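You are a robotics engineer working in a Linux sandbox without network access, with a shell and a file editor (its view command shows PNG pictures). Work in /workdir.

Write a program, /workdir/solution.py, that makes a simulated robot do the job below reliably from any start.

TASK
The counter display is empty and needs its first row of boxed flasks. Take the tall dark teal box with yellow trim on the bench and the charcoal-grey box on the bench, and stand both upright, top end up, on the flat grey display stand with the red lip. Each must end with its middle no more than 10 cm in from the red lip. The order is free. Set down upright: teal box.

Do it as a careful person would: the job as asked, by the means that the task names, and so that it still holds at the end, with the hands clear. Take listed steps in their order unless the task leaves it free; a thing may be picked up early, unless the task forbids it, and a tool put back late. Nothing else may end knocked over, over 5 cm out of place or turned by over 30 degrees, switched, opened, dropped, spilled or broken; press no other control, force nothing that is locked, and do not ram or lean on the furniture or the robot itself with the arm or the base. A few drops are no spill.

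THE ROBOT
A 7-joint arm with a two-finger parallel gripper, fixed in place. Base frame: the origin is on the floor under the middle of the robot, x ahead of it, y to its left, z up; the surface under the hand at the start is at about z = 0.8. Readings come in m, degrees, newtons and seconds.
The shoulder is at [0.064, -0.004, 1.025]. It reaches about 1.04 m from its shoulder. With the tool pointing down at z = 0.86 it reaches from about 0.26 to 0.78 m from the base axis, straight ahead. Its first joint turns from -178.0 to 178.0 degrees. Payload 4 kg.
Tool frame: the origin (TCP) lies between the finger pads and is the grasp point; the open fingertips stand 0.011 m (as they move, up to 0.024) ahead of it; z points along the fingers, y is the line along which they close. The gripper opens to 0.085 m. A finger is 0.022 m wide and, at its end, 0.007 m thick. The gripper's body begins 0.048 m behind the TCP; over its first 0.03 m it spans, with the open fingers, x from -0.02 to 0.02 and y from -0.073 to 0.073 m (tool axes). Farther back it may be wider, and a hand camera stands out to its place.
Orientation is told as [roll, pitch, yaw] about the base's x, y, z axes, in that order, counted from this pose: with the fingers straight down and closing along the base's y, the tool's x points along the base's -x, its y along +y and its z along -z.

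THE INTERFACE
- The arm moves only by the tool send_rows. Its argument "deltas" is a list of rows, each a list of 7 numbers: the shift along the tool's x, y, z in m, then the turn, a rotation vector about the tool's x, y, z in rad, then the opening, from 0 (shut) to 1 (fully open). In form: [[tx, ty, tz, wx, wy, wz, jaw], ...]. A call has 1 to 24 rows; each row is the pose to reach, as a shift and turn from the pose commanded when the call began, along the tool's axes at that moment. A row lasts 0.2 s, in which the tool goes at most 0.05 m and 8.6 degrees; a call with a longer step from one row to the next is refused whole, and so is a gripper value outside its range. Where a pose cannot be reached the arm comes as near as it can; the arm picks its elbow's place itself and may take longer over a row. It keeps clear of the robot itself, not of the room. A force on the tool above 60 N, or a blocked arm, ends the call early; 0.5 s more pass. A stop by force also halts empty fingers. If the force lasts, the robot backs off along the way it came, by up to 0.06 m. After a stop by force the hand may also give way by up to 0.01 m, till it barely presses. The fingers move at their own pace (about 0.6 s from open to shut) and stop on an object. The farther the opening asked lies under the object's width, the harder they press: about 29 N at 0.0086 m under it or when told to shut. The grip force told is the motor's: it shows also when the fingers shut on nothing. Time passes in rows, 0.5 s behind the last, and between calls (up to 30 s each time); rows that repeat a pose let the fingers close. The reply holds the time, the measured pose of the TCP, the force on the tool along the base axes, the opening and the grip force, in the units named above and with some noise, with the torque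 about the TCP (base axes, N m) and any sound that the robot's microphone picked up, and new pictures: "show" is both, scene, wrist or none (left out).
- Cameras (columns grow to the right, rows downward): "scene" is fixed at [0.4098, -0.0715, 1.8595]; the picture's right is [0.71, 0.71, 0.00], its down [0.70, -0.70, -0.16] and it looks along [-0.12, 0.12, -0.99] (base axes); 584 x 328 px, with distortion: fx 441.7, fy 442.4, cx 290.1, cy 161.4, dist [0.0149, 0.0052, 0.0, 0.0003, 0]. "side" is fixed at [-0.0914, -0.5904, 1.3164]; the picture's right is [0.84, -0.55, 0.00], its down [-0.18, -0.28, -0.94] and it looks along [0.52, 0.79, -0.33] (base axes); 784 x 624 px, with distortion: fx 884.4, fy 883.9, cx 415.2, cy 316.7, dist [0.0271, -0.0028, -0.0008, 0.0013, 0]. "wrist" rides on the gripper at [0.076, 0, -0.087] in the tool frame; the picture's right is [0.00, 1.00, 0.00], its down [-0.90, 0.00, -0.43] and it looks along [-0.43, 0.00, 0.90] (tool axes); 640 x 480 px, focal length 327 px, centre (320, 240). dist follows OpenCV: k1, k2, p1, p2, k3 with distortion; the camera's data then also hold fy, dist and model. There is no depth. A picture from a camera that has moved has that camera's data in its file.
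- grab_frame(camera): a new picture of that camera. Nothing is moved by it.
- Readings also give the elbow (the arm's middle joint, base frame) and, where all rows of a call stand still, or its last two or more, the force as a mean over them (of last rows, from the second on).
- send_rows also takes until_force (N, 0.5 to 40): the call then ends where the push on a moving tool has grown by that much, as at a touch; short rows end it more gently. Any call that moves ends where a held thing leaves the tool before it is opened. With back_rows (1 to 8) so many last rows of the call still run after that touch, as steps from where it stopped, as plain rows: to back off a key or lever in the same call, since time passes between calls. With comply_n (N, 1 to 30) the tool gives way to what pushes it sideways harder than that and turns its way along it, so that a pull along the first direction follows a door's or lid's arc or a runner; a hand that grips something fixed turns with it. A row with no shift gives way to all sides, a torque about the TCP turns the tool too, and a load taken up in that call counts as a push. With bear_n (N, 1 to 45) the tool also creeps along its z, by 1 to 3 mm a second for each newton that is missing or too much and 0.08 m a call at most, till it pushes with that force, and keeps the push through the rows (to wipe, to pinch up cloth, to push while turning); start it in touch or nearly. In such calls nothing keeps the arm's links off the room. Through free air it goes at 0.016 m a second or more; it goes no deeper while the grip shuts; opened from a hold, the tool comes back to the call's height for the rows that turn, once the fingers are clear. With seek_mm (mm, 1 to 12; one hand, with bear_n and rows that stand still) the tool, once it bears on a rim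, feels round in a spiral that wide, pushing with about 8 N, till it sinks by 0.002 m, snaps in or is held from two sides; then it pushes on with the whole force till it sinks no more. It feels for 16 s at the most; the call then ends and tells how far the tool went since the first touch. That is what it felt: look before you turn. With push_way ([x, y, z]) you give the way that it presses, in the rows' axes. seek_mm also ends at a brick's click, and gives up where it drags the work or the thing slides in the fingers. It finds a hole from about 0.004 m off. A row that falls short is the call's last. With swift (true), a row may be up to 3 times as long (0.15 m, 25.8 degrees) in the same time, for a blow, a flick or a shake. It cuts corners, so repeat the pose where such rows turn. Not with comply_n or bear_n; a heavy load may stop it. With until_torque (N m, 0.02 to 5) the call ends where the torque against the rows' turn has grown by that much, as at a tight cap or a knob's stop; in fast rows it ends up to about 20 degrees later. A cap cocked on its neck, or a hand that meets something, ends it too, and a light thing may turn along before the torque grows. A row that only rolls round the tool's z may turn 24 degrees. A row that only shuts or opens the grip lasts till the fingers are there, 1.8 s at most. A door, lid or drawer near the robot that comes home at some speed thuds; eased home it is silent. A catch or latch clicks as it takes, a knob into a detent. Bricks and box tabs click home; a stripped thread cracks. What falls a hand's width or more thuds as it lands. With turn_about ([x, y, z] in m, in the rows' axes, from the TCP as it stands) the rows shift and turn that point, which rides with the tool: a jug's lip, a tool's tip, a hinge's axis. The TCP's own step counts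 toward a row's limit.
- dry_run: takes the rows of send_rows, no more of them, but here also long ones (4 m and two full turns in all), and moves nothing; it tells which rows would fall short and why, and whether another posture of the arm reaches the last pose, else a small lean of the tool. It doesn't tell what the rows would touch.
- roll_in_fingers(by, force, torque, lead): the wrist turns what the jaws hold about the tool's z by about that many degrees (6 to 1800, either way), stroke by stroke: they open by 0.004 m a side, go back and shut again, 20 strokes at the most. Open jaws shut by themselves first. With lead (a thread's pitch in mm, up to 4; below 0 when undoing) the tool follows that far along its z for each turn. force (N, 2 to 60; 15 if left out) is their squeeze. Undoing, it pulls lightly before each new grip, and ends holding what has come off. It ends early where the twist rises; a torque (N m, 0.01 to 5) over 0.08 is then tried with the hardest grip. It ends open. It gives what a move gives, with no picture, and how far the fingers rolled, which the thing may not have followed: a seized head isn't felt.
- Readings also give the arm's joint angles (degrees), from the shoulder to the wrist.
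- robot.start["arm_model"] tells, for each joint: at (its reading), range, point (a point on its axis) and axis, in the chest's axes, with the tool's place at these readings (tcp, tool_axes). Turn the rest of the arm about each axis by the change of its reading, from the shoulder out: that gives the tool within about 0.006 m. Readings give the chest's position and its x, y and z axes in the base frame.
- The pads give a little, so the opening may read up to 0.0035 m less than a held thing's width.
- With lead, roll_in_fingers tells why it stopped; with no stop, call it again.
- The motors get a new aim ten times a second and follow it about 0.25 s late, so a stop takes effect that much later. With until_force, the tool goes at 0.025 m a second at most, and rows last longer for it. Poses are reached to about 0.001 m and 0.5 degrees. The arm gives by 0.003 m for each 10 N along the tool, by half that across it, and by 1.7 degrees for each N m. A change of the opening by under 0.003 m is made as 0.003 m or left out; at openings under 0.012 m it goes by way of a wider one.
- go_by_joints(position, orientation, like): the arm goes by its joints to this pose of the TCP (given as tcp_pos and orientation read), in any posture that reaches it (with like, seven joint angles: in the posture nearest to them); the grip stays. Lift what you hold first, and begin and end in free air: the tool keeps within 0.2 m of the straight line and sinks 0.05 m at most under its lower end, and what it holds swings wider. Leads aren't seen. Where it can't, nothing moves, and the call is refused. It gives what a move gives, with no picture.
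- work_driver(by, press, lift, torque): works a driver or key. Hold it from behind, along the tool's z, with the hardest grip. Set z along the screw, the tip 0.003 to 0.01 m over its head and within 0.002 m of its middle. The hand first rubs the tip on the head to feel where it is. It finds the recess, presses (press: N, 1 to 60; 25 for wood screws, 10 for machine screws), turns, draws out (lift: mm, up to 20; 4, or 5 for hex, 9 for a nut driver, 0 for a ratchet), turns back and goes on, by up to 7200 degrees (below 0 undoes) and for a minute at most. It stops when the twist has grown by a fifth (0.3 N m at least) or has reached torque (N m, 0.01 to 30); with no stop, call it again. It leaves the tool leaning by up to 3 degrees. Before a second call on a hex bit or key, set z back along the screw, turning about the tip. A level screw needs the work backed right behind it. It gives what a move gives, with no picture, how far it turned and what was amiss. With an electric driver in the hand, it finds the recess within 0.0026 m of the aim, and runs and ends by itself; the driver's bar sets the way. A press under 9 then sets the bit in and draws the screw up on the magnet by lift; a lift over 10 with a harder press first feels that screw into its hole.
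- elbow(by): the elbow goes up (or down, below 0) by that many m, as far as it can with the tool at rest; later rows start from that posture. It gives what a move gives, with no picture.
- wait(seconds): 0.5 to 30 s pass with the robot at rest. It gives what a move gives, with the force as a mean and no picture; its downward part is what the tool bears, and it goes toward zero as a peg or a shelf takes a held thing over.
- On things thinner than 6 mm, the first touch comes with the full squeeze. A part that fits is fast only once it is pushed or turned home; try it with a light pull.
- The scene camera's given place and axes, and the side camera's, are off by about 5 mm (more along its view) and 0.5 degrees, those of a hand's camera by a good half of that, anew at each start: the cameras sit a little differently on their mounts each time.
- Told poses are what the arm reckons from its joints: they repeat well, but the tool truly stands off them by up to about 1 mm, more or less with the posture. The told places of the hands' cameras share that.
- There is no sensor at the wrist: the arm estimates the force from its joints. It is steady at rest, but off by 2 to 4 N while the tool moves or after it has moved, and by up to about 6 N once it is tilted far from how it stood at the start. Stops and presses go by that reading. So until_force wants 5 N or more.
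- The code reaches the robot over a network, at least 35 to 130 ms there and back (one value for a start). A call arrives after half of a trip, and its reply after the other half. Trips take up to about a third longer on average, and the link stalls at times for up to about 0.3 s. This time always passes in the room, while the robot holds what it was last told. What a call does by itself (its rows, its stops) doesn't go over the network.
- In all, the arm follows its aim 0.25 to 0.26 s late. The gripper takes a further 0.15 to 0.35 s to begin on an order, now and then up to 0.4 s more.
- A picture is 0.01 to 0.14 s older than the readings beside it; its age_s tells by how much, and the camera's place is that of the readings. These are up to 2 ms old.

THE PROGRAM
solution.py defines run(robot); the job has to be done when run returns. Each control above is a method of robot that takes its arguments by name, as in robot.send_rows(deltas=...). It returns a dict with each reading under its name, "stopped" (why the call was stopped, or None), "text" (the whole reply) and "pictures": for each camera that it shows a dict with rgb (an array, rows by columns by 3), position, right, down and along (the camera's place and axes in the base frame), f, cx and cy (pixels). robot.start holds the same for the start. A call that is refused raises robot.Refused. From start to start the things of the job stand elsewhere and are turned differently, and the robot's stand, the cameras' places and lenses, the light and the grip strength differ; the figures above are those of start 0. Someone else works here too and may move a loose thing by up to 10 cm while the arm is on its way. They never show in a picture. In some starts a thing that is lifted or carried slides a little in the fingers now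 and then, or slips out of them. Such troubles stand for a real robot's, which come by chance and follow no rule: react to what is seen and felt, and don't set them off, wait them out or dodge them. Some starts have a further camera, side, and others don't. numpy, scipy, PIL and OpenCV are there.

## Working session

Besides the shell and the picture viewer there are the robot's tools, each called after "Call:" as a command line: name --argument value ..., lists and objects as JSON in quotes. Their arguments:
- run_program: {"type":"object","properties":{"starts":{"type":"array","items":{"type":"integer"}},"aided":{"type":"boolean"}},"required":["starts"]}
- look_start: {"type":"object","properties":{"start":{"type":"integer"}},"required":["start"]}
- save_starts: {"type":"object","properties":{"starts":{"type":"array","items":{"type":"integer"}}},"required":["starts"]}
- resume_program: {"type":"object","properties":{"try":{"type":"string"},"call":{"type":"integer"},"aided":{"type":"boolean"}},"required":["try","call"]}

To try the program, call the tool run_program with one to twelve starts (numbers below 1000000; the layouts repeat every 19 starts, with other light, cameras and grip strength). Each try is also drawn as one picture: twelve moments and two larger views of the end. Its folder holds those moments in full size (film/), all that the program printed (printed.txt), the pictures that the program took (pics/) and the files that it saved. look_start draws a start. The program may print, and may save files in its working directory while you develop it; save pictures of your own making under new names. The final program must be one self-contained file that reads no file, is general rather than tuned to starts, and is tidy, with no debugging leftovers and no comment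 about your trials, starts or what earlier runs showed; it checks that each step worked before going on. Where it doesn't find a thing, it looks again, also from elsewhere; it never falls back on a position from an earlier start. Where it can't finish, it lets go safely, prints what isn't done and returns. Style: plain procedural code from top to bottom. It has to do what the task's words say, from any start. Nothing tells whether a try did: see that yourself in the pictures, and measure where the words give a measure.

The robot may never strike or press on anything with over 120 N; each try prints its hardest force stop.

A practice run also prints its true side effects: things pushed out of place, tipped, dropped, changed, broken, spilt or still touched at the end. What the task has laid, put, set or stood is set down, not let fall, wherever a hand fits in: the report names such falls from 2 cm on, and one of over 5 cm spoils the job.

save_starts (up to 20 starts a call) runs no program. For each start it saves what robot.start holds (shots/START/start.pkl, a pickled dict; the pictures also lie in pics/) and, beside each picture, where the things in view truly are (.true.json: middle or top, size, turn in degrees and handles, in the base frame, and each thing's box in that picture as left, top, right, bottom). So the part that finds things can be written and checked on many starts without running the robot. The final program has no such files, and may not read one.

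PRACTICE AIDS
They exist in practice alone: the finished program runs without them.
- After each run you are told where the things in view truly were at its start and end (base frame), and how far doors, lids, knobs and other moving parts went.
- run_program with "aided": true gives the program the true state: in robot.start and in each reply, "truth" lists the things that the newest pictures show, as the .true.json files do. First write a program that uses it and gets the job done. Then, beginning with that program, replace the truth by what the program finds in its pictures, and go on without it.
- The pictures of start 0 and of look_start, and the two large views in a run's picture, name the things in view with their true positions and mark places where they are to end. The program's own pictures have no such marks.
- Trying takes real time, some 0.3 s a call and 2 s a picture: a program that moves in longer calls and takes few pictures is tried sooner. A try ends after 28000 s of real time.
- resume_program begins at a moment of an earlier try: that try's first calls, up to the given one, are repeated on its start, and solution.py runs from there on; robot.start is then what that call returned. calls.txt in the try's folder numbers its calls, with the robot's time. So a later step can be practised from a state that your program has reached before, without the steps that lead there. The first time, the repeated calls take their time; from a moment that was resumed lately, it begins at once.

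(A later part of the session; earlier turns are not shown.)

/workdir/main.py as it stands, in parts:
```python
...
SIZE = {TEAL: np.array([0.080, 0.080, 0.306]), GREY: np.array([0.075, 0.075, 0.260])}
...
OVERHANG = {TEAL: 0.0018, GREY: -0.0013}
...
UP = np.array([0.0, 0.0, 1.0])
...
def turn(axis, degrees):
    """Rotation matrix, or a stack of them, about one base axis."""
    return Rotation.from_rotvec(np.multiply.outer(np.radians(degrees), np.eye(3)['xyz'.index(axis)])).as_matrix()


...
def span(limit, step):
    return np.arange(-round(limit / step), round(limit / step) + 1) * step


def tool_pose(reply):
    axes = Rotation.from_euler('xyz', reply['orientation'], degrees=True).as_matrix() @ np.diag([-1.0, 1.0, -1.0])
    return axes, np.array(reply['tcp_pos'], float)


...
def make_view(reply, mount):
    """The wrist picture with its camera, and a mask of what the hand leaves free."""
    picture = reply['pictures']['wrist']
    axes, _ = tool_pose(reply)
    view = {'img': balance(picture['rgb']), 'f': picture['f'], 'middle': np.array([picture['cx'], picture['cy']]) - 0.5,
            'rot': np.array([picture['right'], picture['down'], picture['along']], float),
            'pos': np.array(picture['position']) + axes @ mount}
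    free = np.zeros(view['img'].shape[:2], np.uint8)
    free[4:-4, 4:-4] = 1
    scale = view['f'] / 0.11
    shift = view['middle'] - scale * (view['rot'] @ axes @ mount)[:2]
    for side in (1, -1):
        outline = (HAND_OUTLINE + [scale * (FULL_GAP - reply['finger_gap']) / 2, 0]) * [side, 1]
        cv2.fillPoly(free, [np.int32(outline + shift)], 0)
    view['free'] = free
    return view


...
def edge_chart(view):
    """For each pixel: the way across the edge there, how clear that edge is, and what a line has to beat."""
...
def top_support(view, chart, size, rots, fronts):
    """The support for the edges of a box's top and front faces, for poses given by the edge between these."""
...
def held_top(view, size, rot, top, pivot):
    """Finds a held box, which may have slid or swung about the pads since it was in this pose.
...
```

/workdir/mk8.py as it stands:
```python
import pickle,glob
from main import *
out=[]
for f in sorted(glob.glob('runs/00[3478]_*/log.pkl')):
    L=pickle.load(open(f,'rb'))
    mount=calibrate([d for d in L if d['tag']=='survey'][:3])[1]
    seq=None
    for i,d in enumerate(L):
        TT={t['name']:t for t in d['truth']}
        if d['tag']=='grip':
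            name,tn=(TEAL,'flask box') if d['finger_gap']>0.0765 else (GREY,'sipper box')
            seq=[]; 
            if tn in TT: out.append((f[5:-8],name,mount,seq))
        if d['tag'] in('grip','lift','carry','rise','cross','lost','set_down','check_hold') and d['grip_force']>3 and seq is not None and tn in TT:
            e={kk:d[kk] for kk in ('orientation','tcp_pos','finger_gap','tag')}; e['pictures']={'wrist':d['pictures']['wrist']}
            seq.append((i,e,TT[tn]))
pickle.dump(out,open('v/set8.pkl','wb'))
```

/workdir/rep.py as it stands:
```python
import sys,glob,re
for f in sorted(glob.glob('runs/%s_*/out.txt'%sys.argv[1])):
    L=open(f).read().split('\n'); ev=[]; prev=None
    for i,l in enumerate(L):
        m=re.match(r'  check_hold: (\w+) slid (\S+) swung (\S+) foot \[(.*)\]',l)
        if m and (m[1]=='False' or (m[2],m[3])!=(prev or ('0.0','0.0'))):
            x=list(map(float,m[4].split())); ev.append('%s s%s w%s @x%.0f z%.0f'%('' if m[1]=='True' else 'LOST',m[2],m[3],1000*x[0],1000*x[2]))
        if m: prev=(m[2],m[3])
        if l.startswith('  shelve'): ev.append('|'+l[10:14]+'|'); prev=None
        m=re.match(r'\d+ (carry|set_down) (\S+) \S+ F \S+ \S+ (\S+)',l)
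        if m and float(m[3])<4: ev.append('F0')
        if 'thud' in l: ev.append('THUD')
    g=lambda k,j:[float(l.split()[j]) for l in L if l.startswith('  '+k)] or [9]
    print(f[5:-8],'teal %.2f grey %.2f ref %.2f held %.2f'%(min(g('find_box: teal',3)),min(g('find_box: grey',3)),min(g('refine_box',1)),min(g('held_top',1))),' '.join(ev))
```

Call:
run_program --starts '[17,11,47,8,10,24,23,1,21,22,25,9]' --aided true

```text
start 17: the program ran to its end; ended at 85 s after 40 calls; force stops 0; side effects: none; picture: runs/012_start17/film.png
truly, at the start (base frame, m): flask box middle [0.43, 0.2, 0.953], turned -90.0 degrees; front of the counter display stand top [0.583, 0.1, 0.821], turned 0.0 degrees; sipper box middle [0.328, -0.092, 0.93], turned -15.0 degrees; middle front flask box lid middle [0.426, 0.2, 1.106], turned to -0.0 degrees (shut 0.0, open 170.0)
truly, at the end (base frame, m): flask box middle [0.604, 0.193, 0.975], turned -90.0 degrees; front of the counter display stand top [0.583, 0.1, 0.821], turned 0.0 degrees; sipper box middle [0.602, 0.014, 0.952], turned 0.0 degrees; middle front flask box lid middle [0.6, 0.193, 1.128], turned to -0.0 degrees (shut 0.0, open 170.0)
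truly, parts that move: middle front flask box lid turns from 0 (shut) to 170 (open) degrees: -0 at the start, -0 to -0 on the way, -0 at the end; print key slides from 0 (shut) to 2 (open) mm: -0 at the start, -0 to -0 on the way, -0 at the end; kitchen scale tare button slides from 0 (shut) to 2 (open) mm: -0 at the start, -0 to -0 on the way, -0 at the end
The teal box stands upright on the stand, 7.1 cm in from the lip.
The grey box stands upright on the stand, 7.1 cm in from the lip.

start 11: the program ran to its end; ended at 93 s after 40 calls; force stops 0; side effects: none; picture: runs/012_start11/film.png
truly, at the start (base frame, m): flask box middle [0.48, 0.15, 0.953], turned -90.0 degrees; front of the counter display stand top [0.633, 0.05, 0.821], turned 0.0 degrees; sipper box middle [0.383, -0.118, 0.93], turned 78.0 degrees; middle front flask box lid middle [0.476, 0.15, 1.106], turned to -0.0 degrees (shut 0.0, open 170.0)
truly, at the end (base frame, m): flask box middle [0.655, 0.132, 0.975], turned -90.0 degrees; front of the counter display stand top [0.633, 0.05, 0.821], turned 0.0 degrees; sipper box middle [0.651, -0.042, 0.952], turned 90.0 degrees; middle front flask box lid middle [0.651, 0.132, 1.128], turned to -0.0 degrees (shut 0.0, open 170.0)
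truly, parts that move: middle front flask box lid turns from 0 (shut) to 170 (open) degrees: -0 at the start, -0 to -0 on the way, -0 at the end; kitchen scale tare button slides from 0 (shut) to 2 (open) mm: -0 at the start, -0 to -0 on the way, -0 at the end
The teal box stands upright on the stand, 7.2 cm in from the lip.
The grey box stands upright on the stand, 6.8 cm in from the lip.

start 47: the program ran to its end; ended at 123 s after 48 calls; force stops 0; side effects: none; picture: runs/012_start47/film.png
truly, at the start (base frame, m): flask box middle [0.53, 0.15, 0.953], turned -90.0 degrees; front of the counter display stand top [0.683, 0.05, 0.821], turned 0.0 degrees; sipper box middle [0.534, -0.082, 0.93], turned 81.0 degrees; kitchen scale tare button middle [0.644, -0.35, 0.819], slid to -0.0 (shut 0.0, open 0.002); middle front flask box lid middle [0.526, 0.15, 1.106], turned to -0.0 degrees (shut 0.0, open 170.0)
truly, at the end (base frame, m): flask box middle [0.684, 0.137, 0.975], turned -89.0 degrees; front of the counter display stand top [0.683, 0.05, 0.821], turned 0.0 degrees; sipper box middle [0.702, -0.04, 0.952], turned 90.0 degrees
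truly, parts that move: kitchen scale tare button slides from 0 (shut) to 2 (open) mm: -0 at the start, -0 to -0 on the way, -0 at the end; middle front flask box lid turns from 0 (shut) to 170 (open) degrees: -0 at the start, -0 to 0.2 on the way, -0 at the end; print key slides from 0 (shut) to 2 (open) mm: -0 at the start, -0 to -0 on the way, -0 at the end
The teal box stands upright on the stand, 5.0 cm in from the lip.
The grey box stands upright on the stand, 7.0 cm in from the lip.

start 8: the program ran to its end; ended at 82 s after 39 calls; force stops 0; side effects: none; picture: runs/012_start8/film.png
truly, at the start (base frame, m): flask box middle [0.43, 0.15, 0.953], turned -90.0 degrees; front of the counter display stand top [0.583, 0.05, 0.821], turned 0.0 degrees; sipper box middle [0.397, -0.151, 0.93], turned -150.0 degrees; middle front flask box lid middle [0.426, 0.15, 1.106], turned to -0.0 degrees (shut 0.0, open 170.0); flask cap middle [0.715, 0.325, 1.069], turned -90.0 degrees
truly, at the end (base frame, m): flask box middle [0.603, 0.142, 0.975], turned -90.0 degrees; front of the counter display stand top [0.583, 0.05, 0.821], turned 0.0 degrees; sipper box middle [0.598, -0.035, 0.952], turned 180.0 degrees; middle front flask box lid middle [0.599, 0.142, 1.128], turned to -0.0 degrees (shut 0.0, open 170.0); flask cap middle [0.715, 0.325, 1.069], turned -90.0 degrees
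truly, parts that move: middle front flask box lid turns from 0 (shut) to 170 (open) degrees: -0 at the start, -0 to -0 on the way, -0 at the end; print key slides from 0 (shut) to 2 (open) mm: -0 at the start, -0 to -0 on the way, -0 at the end; kitchen scale tare button slides from 0 (shut) to 2 (open) mm: -0 at the start, -0 to -0 on the way, -0 at the end
The teal box stands upright on the stand, 7.2 cm in from the lip.
The grey box stands upright on the stand, 6.8 cm in from the lip.

start 10: the program ran to its end; ended at 86 s after 41 calls; force stops 0; side effects: none; picture: runs/012_start10/film.png
truly, at the start (base frame, m): flask box middle [0.48, 0.25, 0.953], turned -90.0 degrees; front of the counter display stand top [0.633, 0.15, 0.821], turned 0.0 degrees; sipper box middle [0.374, 0.235, 0.93], turned -173.0 degrees; middle front flask box lid middle [0.476, 0.25, 1.106], turned to -0.0 degrees (shut 0.0, open 170.0)
truly, at the end (base frame, m): flask box middle [0.652, 0.239, 0.975], turned -90.0 degrees; front of the counter display stand top [0.633, 0.15, 0.821], turned 0.0 degrees; sipper box middle [0.65, 0.058, 0.952], turned -180.0 degrees; middle front flask box lid middle [0.648, 0.239, 1.128], turned to -0.0 degrees (shut 0.0, open 170.0)
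truly, parts that move: middle front flask box lid turns from 0 (shut) to 170 (open) degrees: -0 at the start, -0 to 0.3 on the way, -0 at the end; print key slides from 0 (shut) to 2 (open) mm: -0 at the start, -0 to -0 on the way, -0 at the end; kitchen scale tare button slides from 0 (shut) to 2 (open) mm: -0 at the start, -0 to -0 on the way, -0 at the end
The teal box stands upright on the stand, 7.0 cm in from the lip.
The grey box stands upright on the stand, 6.9 cm in from the lip.

start 24: the program ran to its end; ended at 216 s after 106 calls; force stops 0; side effects: none; picture: runs/012_start24/film.png
truly, at the start (base frame, m): flask box middle [0.48, 0.2, 0.953], turned -90.0 degrees; front of the counter display stand top [0.633, 0.1, 0.821], turned 0.0 degrees; sipper box middle [0.37, -0.176, 0.93], turned 170.0 degrees; middle front flask box lid middle [0.476, 0.2, 1.106], turned to -0.0 degrees (shut 0.0, open 170.0); kitchen scale tare button middle [0.594, -0.3, 0.819], slid to -0.0 (shut 0.0, open 0.002); kitchen scale middle [0.68, -0.245, 0.809], turned -90.0 degrees
truly, at the end (base frame, m): flask box middle [0.651, 0.193, 0.975], turned -90.0 degrees; front of the counter display stand top [0.633, 0.1, 0.821], turned 0.0 degrees; sipper box middle [0.651, 0.013, 0.952], turned 180.0 degrees; middle front flask box lid middle [0.647, 0.193, 1.128], turned to -0.0 degrees (shut 0.0, open 170.0)
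truly, parts that move: middle front flask box lid turns from 0 (shut) to 170 (open) degrees: -0 at the start, -0 to -0 on the way, -0 at the end; kitchen scale tare button slides from 0 (shut) to 2 (open) mm: -0 at the start, -0 to -0 on the way, -0 at the end; print key slides from 0 (shut) to 2 (open) mm: -0 at the start, -0 to -0 on the way, -0 at the end
The grey box did not stay in the grip.
The teal box stands upright on the stand, 6.7 cm in from the lip.
The grey box stands upright on the stand, 6.8 cm in from the lip.

start 23: the program ran to its end; ended at 96 s after 43 calls; force stops 0; side effects: none; picture: runs/012_start23/film.png
truly, at the start (base frame, m): flask box middle [0.43, 0.2, 0.953], turned -90.0 degrees; front of the counter display stand top [0.583, 0.1, 0.821], turned 0.0 degrees; sipper box middle [0.304, 0.182, 0.93], turned 49.0 degrees; middle front flask box lid middle [0.426, 0.2, 1.106], turned to -0.0 degrees (shut 0.0, open 170.0); kitchen scale tare button middle [0.544, -0.3, 0.819], slid to -0.0 (shut 0.0, open 0.002)
truly, at the end (base frame, m): flask box middle [0.605, 0.188, 0.975], turned -90.0 degrees; front of the counter display stand top [0.583, 0.1, 0.821], turned 0.0 degrees; sipper box middle [0.605, 0.008, 0.952], turned 90.0 degrees; middle front flask box lid middle [0.601, 0.188, 1.128], turned to -0.0 degrees (shut 0.0, open 170.0)
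truly, parts that move: middle front flask box lid turns from 0 (shut) to 170 (open) degrees: -0 at the start, -0 to -0 on the way, -0 at the end; kitchen scale tare button slides from 0 (shut) to 2 (open) mm: -0 at the start, -0 to -0 on the way, -0 at the end; print key slides from 0 (shut) to 2 (open) mm: -0 at the start, -0 to -0 on the way, -0 at the end
The teal box stands upright on the stand, 7.2 cm in from the lip.
The grey box stands upright on the stand, 7.1 cm in from the lip.

start 1: the program ran to its end; ended at 120 s after 55 calls; force stops 0; side effects: none; picture: runs/012_start1/film.png
truly, at the start (base frame, m): flask box middle [0.48, 0.25, 0.953], turned -90.0 degrees; front of the counter display stand top [0.633, 0.15, 0.821], turned 0.0 degrees; sipper box middle [0.335, -0.108, 0.93], turned -177.0 degrees; kitchen scale tare button middle [0.594, -0.25, 0.819], slid to -0.0 (shut 0.0, open 0.002); toothbrush pack middle [0.6, -0.429, 0.807], turned 0.0 degrees; kitchen scale middle [0.68, -0.195, 0.809], turned -90.0 degrees
truly, at the end (base frame, m): flask box middle [0.655, 0.24, 0.975], turned -90.0 degrees; front of the counter display stand top [0.633, 0.15, 0.821], turned 0.0 degrees; sipper box middle [0.653, 0.061, 0.952], turned -180.0 degrees
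truly, parts that move: kitchen scale tare button slides from 0 (shut) to 2 (open) mm: -0 at the start, -0 to -0 on the way, -0 at the end; middle front flask box lid turns from 0 (shut) to 170 (open) degrees: -0 at the start, -0 to -0 on the way, -0 at the end
The teal box stands upright on the stand, 7.2 cm in from the lip.
The grey box stands upright on the stand, 7.0 cm in from the lip.

start 21: the program ran to its end; ended at 107 s after 44 calls; force stops 0; side effects: none; picture: runs/012_start21/film.png
truly, at the start (base frame, m): flask box middle [0.53, 0.25, 0.953], turned -90.0 degrees; front of the counter display stand top [0.683, 0.15, 0.821], turned 0.0 degrees; sipper box middle [0.55, -0.052, 0.93], turned -18.0 degrees; middle front flask box lid middle [0.526, 0.25, 1.106], turned to -0.0 degrees (shut 0.0, open 170.0)
truly, at the end (base frame, m): flask box middle [0.703, 0.241, 0.975], turned -90.0 degrees; front of the counter display stand top [0.683, 0.15, 0.821], turned 0.0 degrees; sipper box middle [0.701, 0.063, 0.952], turned -1.0 degrees
truly, parts that move: middle front flask box lid turns from 0 (shut) to 170 (open) degrees: -0 at the start, -0 to 0.3 on the way, -0 at the end; print key slides from 0 (shut) to 2 (open) mm: -0 at the start, -0 to -0 on the way, -0 at the end; kitchen scale tare button slides from 0 (shut) to 2 (open) mm: -0 at the start, -0 to -0 on the way, -0 at the end
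The teal box stands upright on the stand, 7.3 cm in from the lip.
The grey box stands upright on the stand, 6.8 cm in from the lip.

start 22: the program ran to its end; ended at 86 s after 41 calls; force stops 0; side effects: none; picture: runs/012_start22/film.png
truly, at the start (base frame, m): flask box middle [0.48, 0.2, 0.953], turned -90.0 degrees; front of the counter display stand top [0.633, 0.1, 0.821], turned 0.0 degrees; sipper box middle [0.45, -0.128, 0.93], turned -78.0 degrees; middle front flask box lid middle [0.476, 0.2, 1.106], turned to -0.0 degrees (shut 0.0, open 170.0)
truly, at the end (base frame, m): flask box middle [0.651, 0.186, 0.975], turned -90.0 degrees; front of the counter display stand top [0.633, 0.1, 0.821], turned 0.0 degrees; sipper box middle [0.651, 0.006, 0.952], turned -90.0 degrees; middle front flask box lid middle [0.647, 0.186, 1.128], turned to -0.0 degrees (shut 0.0, open 170.0)
truly, parts that move: middle front flask box lid turns from 0 (shut) to 170 (open) degrees: -0 at the start, -0 to 0.2 on the way, -0 at the end; kitchen scale tare button slides from 0 (shut) to 2 (open) mm: -0 at the start, -0 to -0 on the way, -0 at the end
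The teal box stands upright on the stand, 6.9 cm in from the lip.
The grey box stands upright on the stand, 6.9 cm in from the lip.

start 25: the program ran to its end; ended at 85 s after 41 calls; force stops 0; side effects: none; picture: runs/012_start25/film.png
truly, at the start (base frame, m): flask box middle [0.43, 0.25, 0.953], turned -90.0 degrees; front of the counter display stand top [0.583, 0.15, 0.821], turned 0.0 degrees; sipper box middle [0.395, 0.017, 0.93], turned -26.0 degrees; middle front flask box lid middle [0.426, 0.25, 1.106], turned to -0.0 degrees (shut 0.0, open 170.0)
truly, at the end (base frame, m): flask box middle [0.604, 0.24, 0.975], turned -90.0 degrees; front of the counter display stand top [0.583, 0.15, 0.821], turned 0.0 degrees; sipper box middle [0.608, 0.064, 0.952], turned 1.0 degrees
truly, parts that move: middle front flask box lid turns from 0 (shut) to 170 (open) degrees: -0 at the start, -0 to 0.1 on the way, -0 at the end; kitchen scale tare button slides from 0 (shut) to 2 (open) mm: -0 at the start, -0 to -0 on the way, -0 at the end
The teal box stands upright on the stand, 7.0 cm in from the lip.
The grey box stands upright on the stand, 7.4 cm in from the lip.

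start 9: the program ran to its end; ended at 174 s after 84 calls; force stops 0; side effects: none; picture: runs/012_start9/film.png
truly, at the start (base frame, m): flask box middle [0.53, 0.15, 0.953], turned -90.0 degrees; front of the counter display stand top [0.683, 0.05, 0.821], turned 0.0 degrees; sipper box middle [0.534, -0.082, 0.93], turned 81.0 degrees; middle front flask box lid middle [0.526, 0.15, 1.106], turned to -0.0 degrees (shut 0.0, open 170.0); flask cap middle [0.815, 0.325, 1.069], turned -90.0 degrees
truly, at the end (base frame, m): flask box middle [0.705, 0.138, 0.975], turned -89.0 degrees; front of the counter display stand top [0.683, 0.05, 0.821], turned 0.0 degrees; sipper box middle [0.705, -0.041, 0.952], turned 90.0 degrees; middle front flask box lid middle [0.701, 0.138, 1.128], turned to -0.0 degrees (shut 0.0, open 170.0)
truly, parts that move: middle front flask box lid turns from 0 (shut) to 170 (open) degrees: -0 at the start, -0 to -0 on the way, -0 at the end; kitchen scale tare button slides from 0 (shut) to 2 (open) mm: -0 at the start, -0 to -0 on the way, -0 at the end
The teal box stands upright on the stand, 7.2 cm in from the lip.
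The grey box stands upright on the stand, 7.3 cm in from the lip.
```

```bash
cd /workdir; python rep.py 012; python - <<'E'
import glob,re
for f in sorted(glob.glob('/workdir/runs/012_*/out.txt')):
    print(f[14:-8],[(m[1],m[2]) for m in (re.match(r'\d+ grip \S+ \S+ F \S+ (\S+) (\S+)',l) for l in open(f)) if m])
E
cut -c1-170 runs/012_start47/out.txt | sed -n 10,70p
```

```text
012_start1 teal 0.58 grey 0.67 ref 0.77 held 0.79 |teal|  s13.6 w-0.0 @x-131 z-0 |grey| |grey|
012_start10 teal 0.53 grey 0.63 ref 0.73 held 0.74  s8.4 w-0.0 @x69 z36 |teal|  s22.1 w-0.0 @x70 z24 |grey|
012_start11 teal 0.65 grey 0.69 ref 0.81 held 0.82 |teal| |grey|
012_start17 teal 0.60 grey 0.88 ref 0.64 held 0.93 |teal| |grey|
012_start21 teal 0.31 grey 0.84 ref 0.78 held 0.72  s5.7 w0.0 @x68 z38 |teal| |grey|
012_start22 teal 0.47 grey 0.78 ref 0.80 held 0.77  s3.0 w-0.0 @x67 z41  s6.6 w0.0 @x69 z22 |teal| |grey|
012_start23 teal 0.36 grey 0.52 ref 0.72 held 0.81 |teal| |grey|
012_start24 teal 0.47 grey 0.60 ref 0.80 held 0.73 |teal| F0 LOST s0.0 w0.0 @x-69 z45 |grey|  s13.3 w0.0 @x-66 z-0 |grey| F0  s13.4 w-0.0 @x-68 z-1 |grey|  s37.9 w-0.0 @x-68 z6 |grey| |grey|
012_start25 teal 0.79 grey 0.83 ref 0.73 held 0.79 |teal|  s0.4 w-4.3 @x90 z45  s0.4 w0.0 @x72 z46 |grey|
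012_start47 teal 0.26 grey 0.72 ref 0.80 held 0.70  s0.5 w-3.2 @x-52 z45  s0.6 w-0.0 @x52 z24 |teal| |grey|
012_start8 teal 0.73 grey 0.77 ref 0.79 held 0.74 |teal| |grey|
012_start9 teal 0.48 grey 0.73 ref 0.77 held 0.67  s17.1 w0.0 @x-77 z0 |teal| |teal|  s11.8 w0.0 @x-70 z2 |grey|  s12.1 w0.0 @x-57 z2 |grey| |grey|
012_start1 [('0.0793', '28.7'), ('0.074', '13.1'), ('0.0735', '12.6')]
012_start10 [('0.0788', '25.5'), ('0.0735', '12.4')]
012_start11 [('0.0788', '21.9'), ('0.0733', '16.8')]
012_start17 [('0.0793', '22.8'), ('0.0733', '16.5')]
012_start21 [('0.0787', '24.7'), ('0.0735', '12.1')]
012_start22 [('0.0788', '20.3'), ('0.0735', '11.5')]
012_start23 [('0.0788', '37.3'), ('0.0736', '15.4')]
012_start24 [('0.0787', '21.0'), ('0.0741', '11.9'), ('0.0741', '11.6'), ('0.0741', '12.0'), ('0.0741', '12.7'), ('0.0741', '12.2')]
012_start25 [('0.0787', '29.0'), ('0.0736', '12.1')]
012_start47 [('0.0788', '32.2'), ('0.0732', '15.6')]
012_start8 [('0.0797', '22.5'), ('0.0732', '16.0')]
012_start9 [('0.0792', '20.2'), ('0.0789', '20.3'), ('0.0734', '15.1'), ('0.0734', '14.9'), ('0.0734', '15.0')]
  find_box: grey box 0.84 -9.1 lean 0 [ 0.5329 -0.0832  0.929 ]
4 line_up 22.4 [0.5332,0.1488,1.225] F [1.6,0.6,1.3] 0.0851 0.2  [([0.53,0.15,0.953],0),([0.534,-0.082,0.93],0)]
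  refine_box: 0.81 0.2 [0.5288 0.1503 0.9522]
5 line_up 23.9 [0.5323,0.15,1.1347] F [2.2,0.5,0.9] 0.0851 0.0  [([0.53,0.15,0.953],0),([0.534,-0.082,0.93],0)]
  refine_box: 0.80 -0.1 [0.529  0.1502 0.9536]
- grip 24.8 [0.5328,0.1501,1.1299] F [2.2,0.7,1.5] 0.0851 0.0  
- grip 27.2 [0.5328,0.1499,1.0844] F [2.0,0.4,1.3] 0.0851 0.1  
- grip 28.5 [0.5326,0.1499,1.086] F [2.1,0.8,4.2] 0.0792 17.5  
- grip 29.5 [0.5326,0.1498,1.0861] F [2.9,0.9,3.7] 0.0788 32.4  
6 grip 30.5 [0.5327,0.1499,1.0861] F [2.7,-0.1,4.6] 0.0788 32.2  [([0.53,0.15,0.953],0),([0.534,-0.082,0.93],0)]
  held_top: 1.10 lean 0.0
  held_top: 1.08 lean 0.2
  held_top: 1.08 lean 0.0
  held_top: 1.09 lean 0.6
  held_top: 1.05 lean 1.4
7 carry 32.6 [0.5325,0.1496,1.0978] F [2.3,-0.9,-4.3] 0.0788 32.5  [([0.53,0.15,0.965],0),([0.534,-0.082,0.93],0)]
  held_top: 1.06 lean 0.7
  check_hold: True slid 0.0 swung 0.0 foot [-0.103   0.102   0.0117]
8 carry 34.2 [0.5677,0.1375,1.0985] F [1.5,-0.6,-3.5] 0.0788 32.2  [([0.565,0.138,0.965],0),([0.534,-0.082,0.93],0)]
  held_top: 1.04 lean 2.5
  check_hold: True slid 0.0 swung 0.0 foot [-0.0678  0.0899  0.0124]
  find_stand: 0.90 0.0 [0.632 0.05  0.8  ]
9 carry 36.3 [0.5673,0.1379,1.1307] F [2.4,0.1,-3.6] 0.0788 31.8  [([0.564,0.138,0.997],0),([0.534,-0.082,0.93],0)]
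  held_top: 1.03 lean 3.1
  check_hold: True slid 0.5 swung -3.2 foot [-0.0517  0.0903  0.0446]
10 carry 38.0 [0.7021,0.1373,1.1309] F [1.6,-0.4,-4.6] 0.0788 32.0  [([0.692,0.137,0.998],3),([0.534,-0.082,0.93],0)]
  held_top: 1.06 lean 1.5
  check_hold: True slid 0.5 swung -3.2 foot [0.0671 0.0896 0.0445]
11 set_down 40.6 [0.7027,0.1373,1.1099] F [3.1,0.3,-2.0] 0.0788 32.2 ['stopped in row 8: the force on the tool changed by as much as was aske'] [([0.693,0.137,0.977],3),(
  held_top: 1.10 lean 3.2
  check_hold: True slid 0.6 swung -0.0 foot [0.0517 0.0899 0.0245]
12 set_down 42.0 [0.7028,0.1373,1.1098] F [3.0,0.2,-1.2] 0.0788 32.0 ['stopped in row 3: the force on the tool changed by as much as was aske'] [([0.693,0.137,0.977],3),(
  held_top: 1.10 lean 2.5
  check_hold: True slid 0.6 swung -0.0 foot [0.0518 0.0899 0.0244]
- rise 43.6 [0.7028,0.1373,1.1101] F [2.7,0.2,0.8] 0.0851 0.0  
- rise 45.3 [0.7031,0.1377,1.2196] F [2.0,0.3,-0.9] 0.0851 0.1  
  shelve: teal box
13 survey 48.3 [0.3606,0.2398,1.3301] F [1.7,0.9,0.3] 0.0851 0.0  [([0.684,0.137,0.975],0),([0.534,-0.082,0.93],0)]
14 survey 50.7 [0.5508,0.0798,1.33] F [1.7,0.8,0.7] 0.0851 0.1  [([0.684,0.137,0.975],0),([0.534,-0.082,0.93],0)]
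15 survey 52.9 [0.3602,-0.1194,1.3299] F [1.3,0.4,0.2] 0.0851 0.1  [([0.684,0.137,0.975],0),([0.534,-0.082,0.93],0)]
  calibrate: 0.86 [-0.0023  0.0029 -0.0015]
  find_stand: 0.86 0.0 [0.632 0.05  0.8  ]
  find_box: teal box 0.26 -17.5 lean 0 [0.6861 0.126  0.9742]
  find_box: grey box 0.84 -9.0 lean 0 [ 0.5328 -0.0829  0.929 ]
16 survey 59.5 [0.2807,0.0602,1.3304] F [1.7,0.8,1.0] 0.0851 0.0  [([0.684,0.137,0.975],0),([0.534,-0.082,0.93],0)]
17 survey 62.6 [0.4502,-0.3002,1.3301] F [1.9,0.6,0.2] 0.0851 0.1  [([0.684,0.137,0.975],0),([0.534,-0.082,0.93],0)]
18 survey 64.7 [0.5506,-0.0994,1.3297] F [1.8,0.1,0.3] 0.0851 0.0  [([0.684,0.137,0.975],0),([0.534,-0.082,0.93],0)]
19 survey 67.8 [0.461,0.3207,1.3295] F [1.8,-0.2,1.0] 0.0851 0.0  [([0.684,0.137,0.975],0),([0.534,-0.082,0.93],0)]
  calibrate: 0.86 [-0.0022  0.0027 -0.0016]
  find_stand: 1.03 0.0 [0.632 0.05  0.8  ]
  find_box: teal box 0.64 0.2 lean 0 [0.682  0.1365 0.9751]
  find_box: grey box 0.84 -8.9 lean 0 [ 0.5329 -0.0827  0.9286]
20 line_up 78.8 [0.5375,-0.0842,1.1789] F [1.9,0.3,0.3] 0.0851 0.0  [([0.684,0.137,0.975],0),([0.534,-0.082,0.93],0)]
  refine_box: 0.82 -9.3 [ 0.5333 -0.0818  0.9282]
21 line_up 80.4 [0.5374,-0.0827,1.0886] F [1.4,-0.8,1.1] 0.0851 0.1  [([0.684,0.137,0.975],0),([0.534,-0.082,0.93],0)]
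  refine_box: 0.87 -9.5 [ 0.5334 -0.0814  0.9279]
- grip 81.3 [0.5378,-0.0825,1.084] F [2.0,0.3,1.6] 0.0851 0.1  
- grip 83.6 [0.5374,-0.082,1.0381] F [1.0,-0.2,1.0] 0.0851 0.1  
- grip 84.8 [0.5374,-0.0824,1.039] F [0.3,-0.3,0.9] 0.0732 15.9  
22 grip 85.8 [0.5374,-0.0823,1.039] F [0.8,-0.5,0.6] 0.0732 15.6  [([0.684,0.137,0.975],0),([0.534,-0.082,0.93],0)]
  held_top: 0.97 lean 0.7
```

```bash
cd /workdir && grep -v "held_top\|calibrate\|find_\|survey\|refine_box\|line_up" runs/012_start24/out.txt | cut -c1-175 | sed -n 20,140p
```

```text
- rise 44.3 [0.6518,0.1918,1.108] F [-0.6,2.9,-3.2] 0.0851 0.1  
- rise 46.0 [0.6521,0.1921,1.2185] F [0.3,1.3,-3.9] 0.0851 0.2  
  shelve: teal box
- grip 61.4 [0.3731,-0.1762,1.0838] F [1.5,0.6,-1.9] 0.0851 0.1  
- grip 63.7 [0.3723,-0.1763,1.0389] F [0.1,2.1,-1.1] 0.0851 0.0  
- grip 64.9 [0.3722,-0.1762,1.0391] F [-0.4,2.1,-0.7] 0.0741 7.6  
- grip 65.9 [0.3728,-0.1764,1.0393] F [-0.8,3.0,-0.5] 0.0741 12.6  
17 grip 66.9 [0.3728,-0.1768,1.0394] F [-0.9,3.1,-0.5] 0.0741 11.9  [([0.651,0.193,0.975],0),([0.37,-0.176,0.93],0)]
18 carry 69.1 [0.3714,-0.1765,1.051] F [0.0,3.1,-3.3] 0.0737 12.2  [([0.651,0.193,0.975],0),([0.369,-0.176,0.942],0)]
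  check_hold: True slid 0.0 swung 0.0 foot [-0.2107 -0.2781  0.0116]
19 carry 70.7 [0.3955,-0.145,1.0512] F [-1.4,1.4,-4.8] 0.0737 12.1  [([0.651,0.193,0.975],0),([0.393,-0.144,0.942],0)]
  check_hold: True slid 0.0 swung 0.0 foot [-0.1871 -0.2469  0.0118]
20 carry 72.4 [0.4198,-0.1137,1.0509] F [0.5,1.1,-5.2] 0.0737 11.9  [([0.651,0.193,0.975],0),([0.417,-0.113,0.942],0)]
  check_hold: True slid 0.0 swung 0.0 foot [-0.1632 -0.2155  0.0115]
21 carry 74.0 [0.4431,-0.0825,1.0508] F [0.5,1.4,-3.2] 0.0737 12.0  [([0.651,0.193,0.975],0),([0.441,-0.082,0.942],0)]
  check_hold: True slid 0.0 swung 0.0 foot [-0.1399 -0.1844  0.0114]
22 carry 75.6 [0.4669,-0.0512,1.0509] F [-1.3,2.3,-4.0] 0.0737 12.0  [([0.651,0.193,0.975],0),([0.465,-0.05,0.942],0)]
  check_hold: True slid 0.0 swung 0.0 foot [-0.1161 -0.1532  0.0115]
23 carry 77.2 [0.4912,-0.0194,1.0512] F [-2.0,2.9,-3.2] 0.0737 11.8  [([0.651,0.193,0.975],0),([0.489,-0.018,0.942],0)]
  check_hold: True slid 0.0 swung 0.0 foot [-0.0918 -0.1204  0.0118]
24 carry 78.9 [0.5147,0.0125,1.0514] F [-1.1,1.8,-4.0] 0.0737 11.9  [([0.651,0.193,0.975],0),([0.512,0.013,0.942],0)]
  check_hold: True slid 0.0 swung 0.0 foot [-0.0687 -0.0898  0.012 ]
25 carry 81.0 [0.5145,0.0123,1.0842] F [0.8,2.7,-1.5] 0.068 0.0 ['stopped in row 3: the held thing left the tool; the commanded pose is '] [([0.651,0.193,0.975],0),([0.511,0.0
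26 check_hold 82.0 [0.5145,0.0123,1.0844] F [0.7,2.5,-1.1] 0.068 0.0  [([0.651,0.193,0.975],0),([0.511,0.013,0.93],0)]
27 check_hold 83.0 [0.5145,0.0123,1.0845] F [0.7,2.6,-1.1] 0.068 0.2  [([0.651,0.193,0.975],0),([0.511,0.013,0.93],0)]
  check_hold: False slid 0.0 swung 0.0 foot [-0.0689 -0.09    0.0451]
- rise 84.2 [0.5145,0.0123,1.0845] F [0.7,2.6,-1.1] 0.0847 0.1  
- rise 86.1 [0.5144,0.0119,1.2202] F [-0.3,2.3,-0.5] 0.0847 0.0  
  shelve: grey box
- grip 101.8 [0.5141,0.0129,1.0841] F [0.0,1.4,-0.9] 0.0847 0.1  
- grip 104.1 [0.5146,0.0132,1.0388] F [-2.9,4.4,-0.1] 0.0847 0.0  
- grip 105.3 [0.5145,0.013,1.0391] F [-3.0,4.0,0.0] 0.0741 7.9  
- grip 106.1 [0.5145,0.0129,1.0392] F [-3.4,3.9,0.1] 0.0741 12.4  
33 grip 107.0 [0.5145,0.0129,1.0392] F [-3.4,3.9,0.3] 0.0741 11.6  [([0.651,0.193,0.975],0),([0.511,0.014,0.93],0)]
34 carry 109.7 [0.5141,0.0127,1.0519] F [-2.2,3.3,0.8] 0.0737 14.3  [([0.651,0.193,0.975],0),([0.514,0.013,0.93],0)]
  check_hold: True slid 13.3 swung 0.0 foot [-0.0663 -0.0892 -0.0002]
- rise 111.0 [0.5141,0.0125,1.0506] F [-2.0,3.3,-0.7] 0.0851 0.0  
- rise 113.3 [0.5144,0.0125,1.2196] F [-2.1,1.0,-2.3] 0.0851 0.1  
  shelve: grey box
- grip 128.6 [0.5172,0.0126,1.0839] F [-0.1,3.9,-0.7] 0.0851 0.1  
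- grip 130.9 [0.5173,0.0121,1.0385] F [0.2,3.6,-1.3] 0.0851 0.1  
- grip 132.1 [0.5172,0.0122,1.0388] F [-0.3,3.8,-1.0] 0.0741 8.1  
- grip 133.1 [0.5172,0.0122,1.0389] F [0.2,3.5,-1.0] 0.0741 11.6  
40 grip 134.1 [0.5173,0.0122,1.0389] F [0.1,3.6,-0.6] 0.0741 12.0  [([0.651,0.193,0.975],0),([0.515,0.013,0.93],0)]
41 carry 136.3 [0.517,0.0129,1.0509] F [2.3,1.1,-3.5] 0.0737 12.4  [([0.651,0.193,0.975],0),([0.515,0.014,0.942],0)]
  check_hold: True slid 0.0 swung 0.0 foot [-0.0689 -0.0914  0.012 ]
42 carry 137.7 [0.518,0.0138,1.0506] F [1.7,1.8,-1.0] 0.0741 0.0  [([0.651,0.193,0.975],0),([0.515,0.015,0.933],0)]
43 check_hold 138.7 [0.5177,0.0136,1.051] F [1.3,1.1,-0.7] 0.0741 11.9  [([0.651,0.193,0.975],0),([0.515,0.015,0.93],0)]
  check_hold: True slid 13.4 swung -0.0 foot [-0.0678 -0.0902 -0.0012]
- rise 140.0 [0.5176,0.0137,1.051] F [1.3,1.5,-0.9] 0.0851 0.1  
- rise 142.4 [0.5173,0.0141,1.2196] F [-0.1,3.3,0.4] 0.0851 0.0  
  shelve: grey box
- grip 156.6 [0.5174,0.0137,1.0837] F [0.0,0.7,-0.6] 0.0851 0.1  
- grip 159.0 [0.5181,0.014,1.0383] F [-1.1,1.2,-1.0] 0.0851 0.0  
- grip 160.2 [0.5179,0.0139,1.0384] F [-1.4,0.5,-0.8] 0.0741 7.6  
- grip 161.2 [0.5179,0.0139,1.0385] F [-0.7,0.5,-0.8] 0.0741 12.2  
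49 grip 162.2 [0.5179,0.0139,1.0385] F [-1.3,0.4,-0.4] 0.0741 12.7  [([0.651,0.193,0.975],0),([0.515,0.015,0.93],0)]
50 carry 164.1 [0.5175,0.014,1.0501] F [-1.1,0.6,-4.4] 0.0737 11.7  [([0.651,0.193,0.975],0),([0.515,0.015,0.941],0)]
  check_hold: True slid 0.0 swung 0.0 foot [-0.0667 -0.0883  0.0116]
51 carry 165.6 [0.515,0.012,1.0501] F [-0.9,0.4,-4.3] 0.0737 12.2  [([0.651,0.193,0.975],0),([0.513,0.013,0.942],0)]
  check_hold: True slid 0.0 swung 0.0 foot [-0.0688 -0.09    0.0116]
52 carry 168.2 [0.5153,0.0118,1.0823] F [0.7,2.7,-3.4] 0.0737 14.4  [([0.651,0.193,0.975],0),([0.513,0.015,0.936],1)]
  check_hold: True slid 37.9 swung -0.0 foot [-0.0683 -0.0906  0.0059]
53 set_down 170.1 [0.5154,0.0117,1.0768] F [-0.2,2.9,-0.4] 0.0737 13.9 ['stopped in row 4: the force on the tool changed by as much as was aske'] [([0.651,0.193,0.975],0),([0.
  check_hold: True slid 37.9 swung -0.0 foot [-0.0667 -0.0907  0.0004]
- rise 171.5 [0.5154,0.0117,1.0768] F [0.2,2.6,-0.1] 0.0851 0.0  
- rise 173.7 [0.5147,0.0121,1.2197] F [0.1,2.9,-1.6] 0.0851 0.0  
  shelve: grey box
- grip 188.5 [0.5158,0.0161,1.0842] F [-0.3,3.2,-1.9] 0.0851 0.0  
- grip 190.9 [0.516,0.016,1.0386] F [0.8,1.8,0.9] 0.0851 0.1  
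- grip 192.0 [0.5161,0.0158,1.0387] F [0.7,1.2,0.7] 0.0741 7.9  
- grip 193.0 [0.5161,0.0159,1.0388] F [0.8,1.5,0.6] 0.0741 12.3  
59 grip 194.0 [0.5162,0.0159,1.0388] F [0.9,1.9,0.8] 0.0741 12.2  [([0.651,0.193,0.975],0),([0.513,0.017,0.93],0)]
60 carry 196.1 [0.5151,0.0163,1.0504] F [1.4,2.2,-2.3] 0.0737 12.4  [([0.651,0.193,0.975],0),([0.512,0.017,0.941],0)]
  check_hold: True slid 0.0 swung 0.0 foot [-0.0685 -0.0858  0.0116]
61 carry 197.5 [0.516,0.0126,1.0508] F [0.9,3.2,-1.3] 0.0737 11.8  [([0.651,0.193,0.975],0),([0.513,0.013,0.942],0)]
  check_hold: True slid 0.0 swung 0.0 foot [-0.0676 -0.0899  0.012 ]
62 carry 199.8 [0.5152,0.0122,1.0838] F [-1.2,2.5,-3.8] 0.0737 12.3  [([0.651,0.193,0.975],0),([0.513,0.013,0.975],0)]
  check_hold: True slid 0.0 swung 0.0 foot [-0.0667 -0.0907  0.045 ]
63 carry 201.7 [0.6519,0.0122,1.0838] F [-0.7,1.9,-4.5] 0.0737 11.9  [([0.651,0.193,0.975],0),([0.65,0.013,0.975],0)]
  check_hold: True slid 0.0 swung 0.0 foot [ 0.07   -0.0907  0.045 ]
64 set_down 204.4 [0.6521,0.0123,1.0612] F [1.4,2.3,-3.7] 0.0737 11.7 ['stopped in row 8: the force on the tool changed by as much as was aske'] [([0.651,0.193,0.975],0),([0.6
  check_hold: True slid 0.0 swung 0.0 foot [ 0.0698 -0.0902  0.0224]
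- rise 206.2 [0.6523,0.012,1.0616] F [1.5,2.5,-1.5] 0.0851 0.1  
- rise 208.4 [0.6523,0.0117,1.2195] F [-0.5,2.4,-0.6] 0.0851 0.0  
  shelve: grey box
```

```bash
cd /workdir && sed -i "s/runs\/00\[3478\]_\*\/log.pkl')/runs\/00[3478]_*\/log.pkl')+glob.glob('runs\/012_*\/log.pkl')/" mk8.py && python mk8.py && cat > t19.py <<'E'
import pickle,glob,time,sys
from main import *
from multiprocessing import Pool
np.set_printoptions(precision=1,suppress=True)
S=pickle.load(open('v/set8.pkl','rb'))
def job(j):
    E=[]
    n,name,mount,seq=S[j]
    for i,d,t in seq:
        A,tcp=tool_pose(d); view=make_view(d,mount)
        if d['tag']=='grip':
            h=np.degrees(np.arctan2(A[0,1],-A[1,1])); rot=turn('z',h)
            top=t['centre']+UP*SIZE[name][2]/2
            size=SIZE[name].copy(); size[1]=min(d['finger_gap']+OVERHANG[name],size[1]+0.001)
            top=top-A[:,1]*((top-tcp)@A[:,1]); r,p,s=max((held_top(view,size,rot,top+A[:,1]*k,tcp) for k in span(0.001,0.0005)),key=lambda x:x[2])
            front=p+0.5*size[0]*r[:,0]
            ref=A.T@r,A.T@(front-tcp); mid0=A.T@(t['centre']-tcp); s0=None
        t0=time.time()
        s=top_support(view,edge_chart(view),size,(A@ref[0])[None],(tcp+A@ref[1])[None])[0]
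        s0=s0 or s
        m=1000*(A.T@rot).T@(A.T@(t['centre']-tcp)-mid0) if 0 else 1000*ref[0].T@(A.T@(t['centre']-tcp)-mid0)
        E.append((n,i,name,m,s/s0,s0,time.time()-t0))
    return E
E=sum(Pool(2).map(job,range(len(S))),[])
ch=[e for e in E if abs(e[3][2])>2.5 or abs(e[3][0])>6]; un=[e for e in E if abs(e[3][2])<=2.5 and abs(e[3][0])<=6]
print(len(ch),len(un),np.median([e[6] for e in E]))
print('changed'); [print(e[0],e[1],e[2],e[3],'%.2f'%e[4]) for e in sorted(ch,key=lambda e:-e[4])[:14]]
print('unchanged',np.percentile([e[4] for e in un],[2,5,10,25,50])*100); [print(e[0],e[1],e[2],e[3],'%.2f'%e[4]) for e in sorted(un,key=lambda e:e[4])[:25]]
E
OMP_NUM_THREADS=1 python t19.py
```

```text
102 534 0.040874361991882324
changed
003_start8 7 teal box [ 2.6  0.1 -3.1] 0.59
004_start9 14 teal box [ 1.4  0.8 -3.3] 0.56
004_start6 24 teal box [ 2.1 -0.3 -2.8] 0.56
004_start6 23 teal box [ 2.9  0.5 -2.6] 0.55
004_start9 15 teal box [ 1.8  1.2 -3. ] 0.54
003_start6 7 teal box [ 2.   0.2 -2.6] 0.53
004_start9 13 teal box [ 1.7  0.8 -3. ] 0.51
003_start4 7 teal box [ 1.9 -0.2 -3. ] 0.50
003_start0 7 teal box [ 1.9 -0.1 -2.8] 0.50
004_start16 22 grey box [ 0.8 -0.8 -3.1] 0.50
003_start12 7 teal box [ 3.7  0.  -2.7] 0.48
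004_start9 16 teal box [ 2.3  0.9 -3.3] 0.47
004_start6 22 teal box [ 2.2  0.  -2.5] 0.47
003_start8 6 teal box [ 2.8  0.  -3.2] 0.45
unchanged [44.3 55.6 63.1 76.5 88.9]
003_start1 6 teal box [ 2.9  0.6 -2.5] 0.16
008_start23 27 grey box [0.4 0.1 0.2] 0.19
003_start4 13 grey box [-0.4 -1.2 -0.9] 0.25
004_start18 16 grey box [-0.2  0.5 -0.4] 0.26
004_start18 15 grey box [ 0.2  0.8 -0. ] 0.34
007_start5 27 grey box [-1.1 -0.9 -0. ] 0.35
004_start5 33 grey box [0.7 0.3 0. ] 0.36
004_start18 17 grey box [-0.2  0.9 -0.3] 0.36
012_start23 26 grey box [-0.   1.   0.2] 0.37
003_start11 6 teal box [ 3.   0.4 -2.2] 0.40
003_start11 7 teal box [ 3.   0.2 -2. ] 0.44
003_start12 6 teal box [ 2.6  0.4 -2.3] 0.44
007_start0 24 grey box [-0.   0.   0.1] 0.47
004_start16 14 teal box [ 3.7  0.  -2.4] 0.48
004_start6 14 teal box [ 1.5 -0.2 -2.3] 0.48
008_start23 28 grey box [1.1 0.1 0.2] 0.49
007_start5 25 grey box [-0.8  0.1 -0.1] 0.50
003_start12 13 grey box [-0.5  0.4 -0.4] 0.50
012_start23 24 grey box [-0.1  0.8  0.2] 0.50
003_start4 12 grey box [-0.1 -0.7 -0.6] 0.51
003_start6 12 grey box [ 0.5  0.4 -0.6] 0.51
004_start16 13 teal box [ 3.2  0.1 -2.4] 0.52
012_start11 22 grey box [-0.2  0.1  0.2] 0.52
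004_start5 34 grey box [1.4 0.9 0.4] 0.53
004_start13 9 teal box [ 2.4 -0.5 -1. ] 0.55
```

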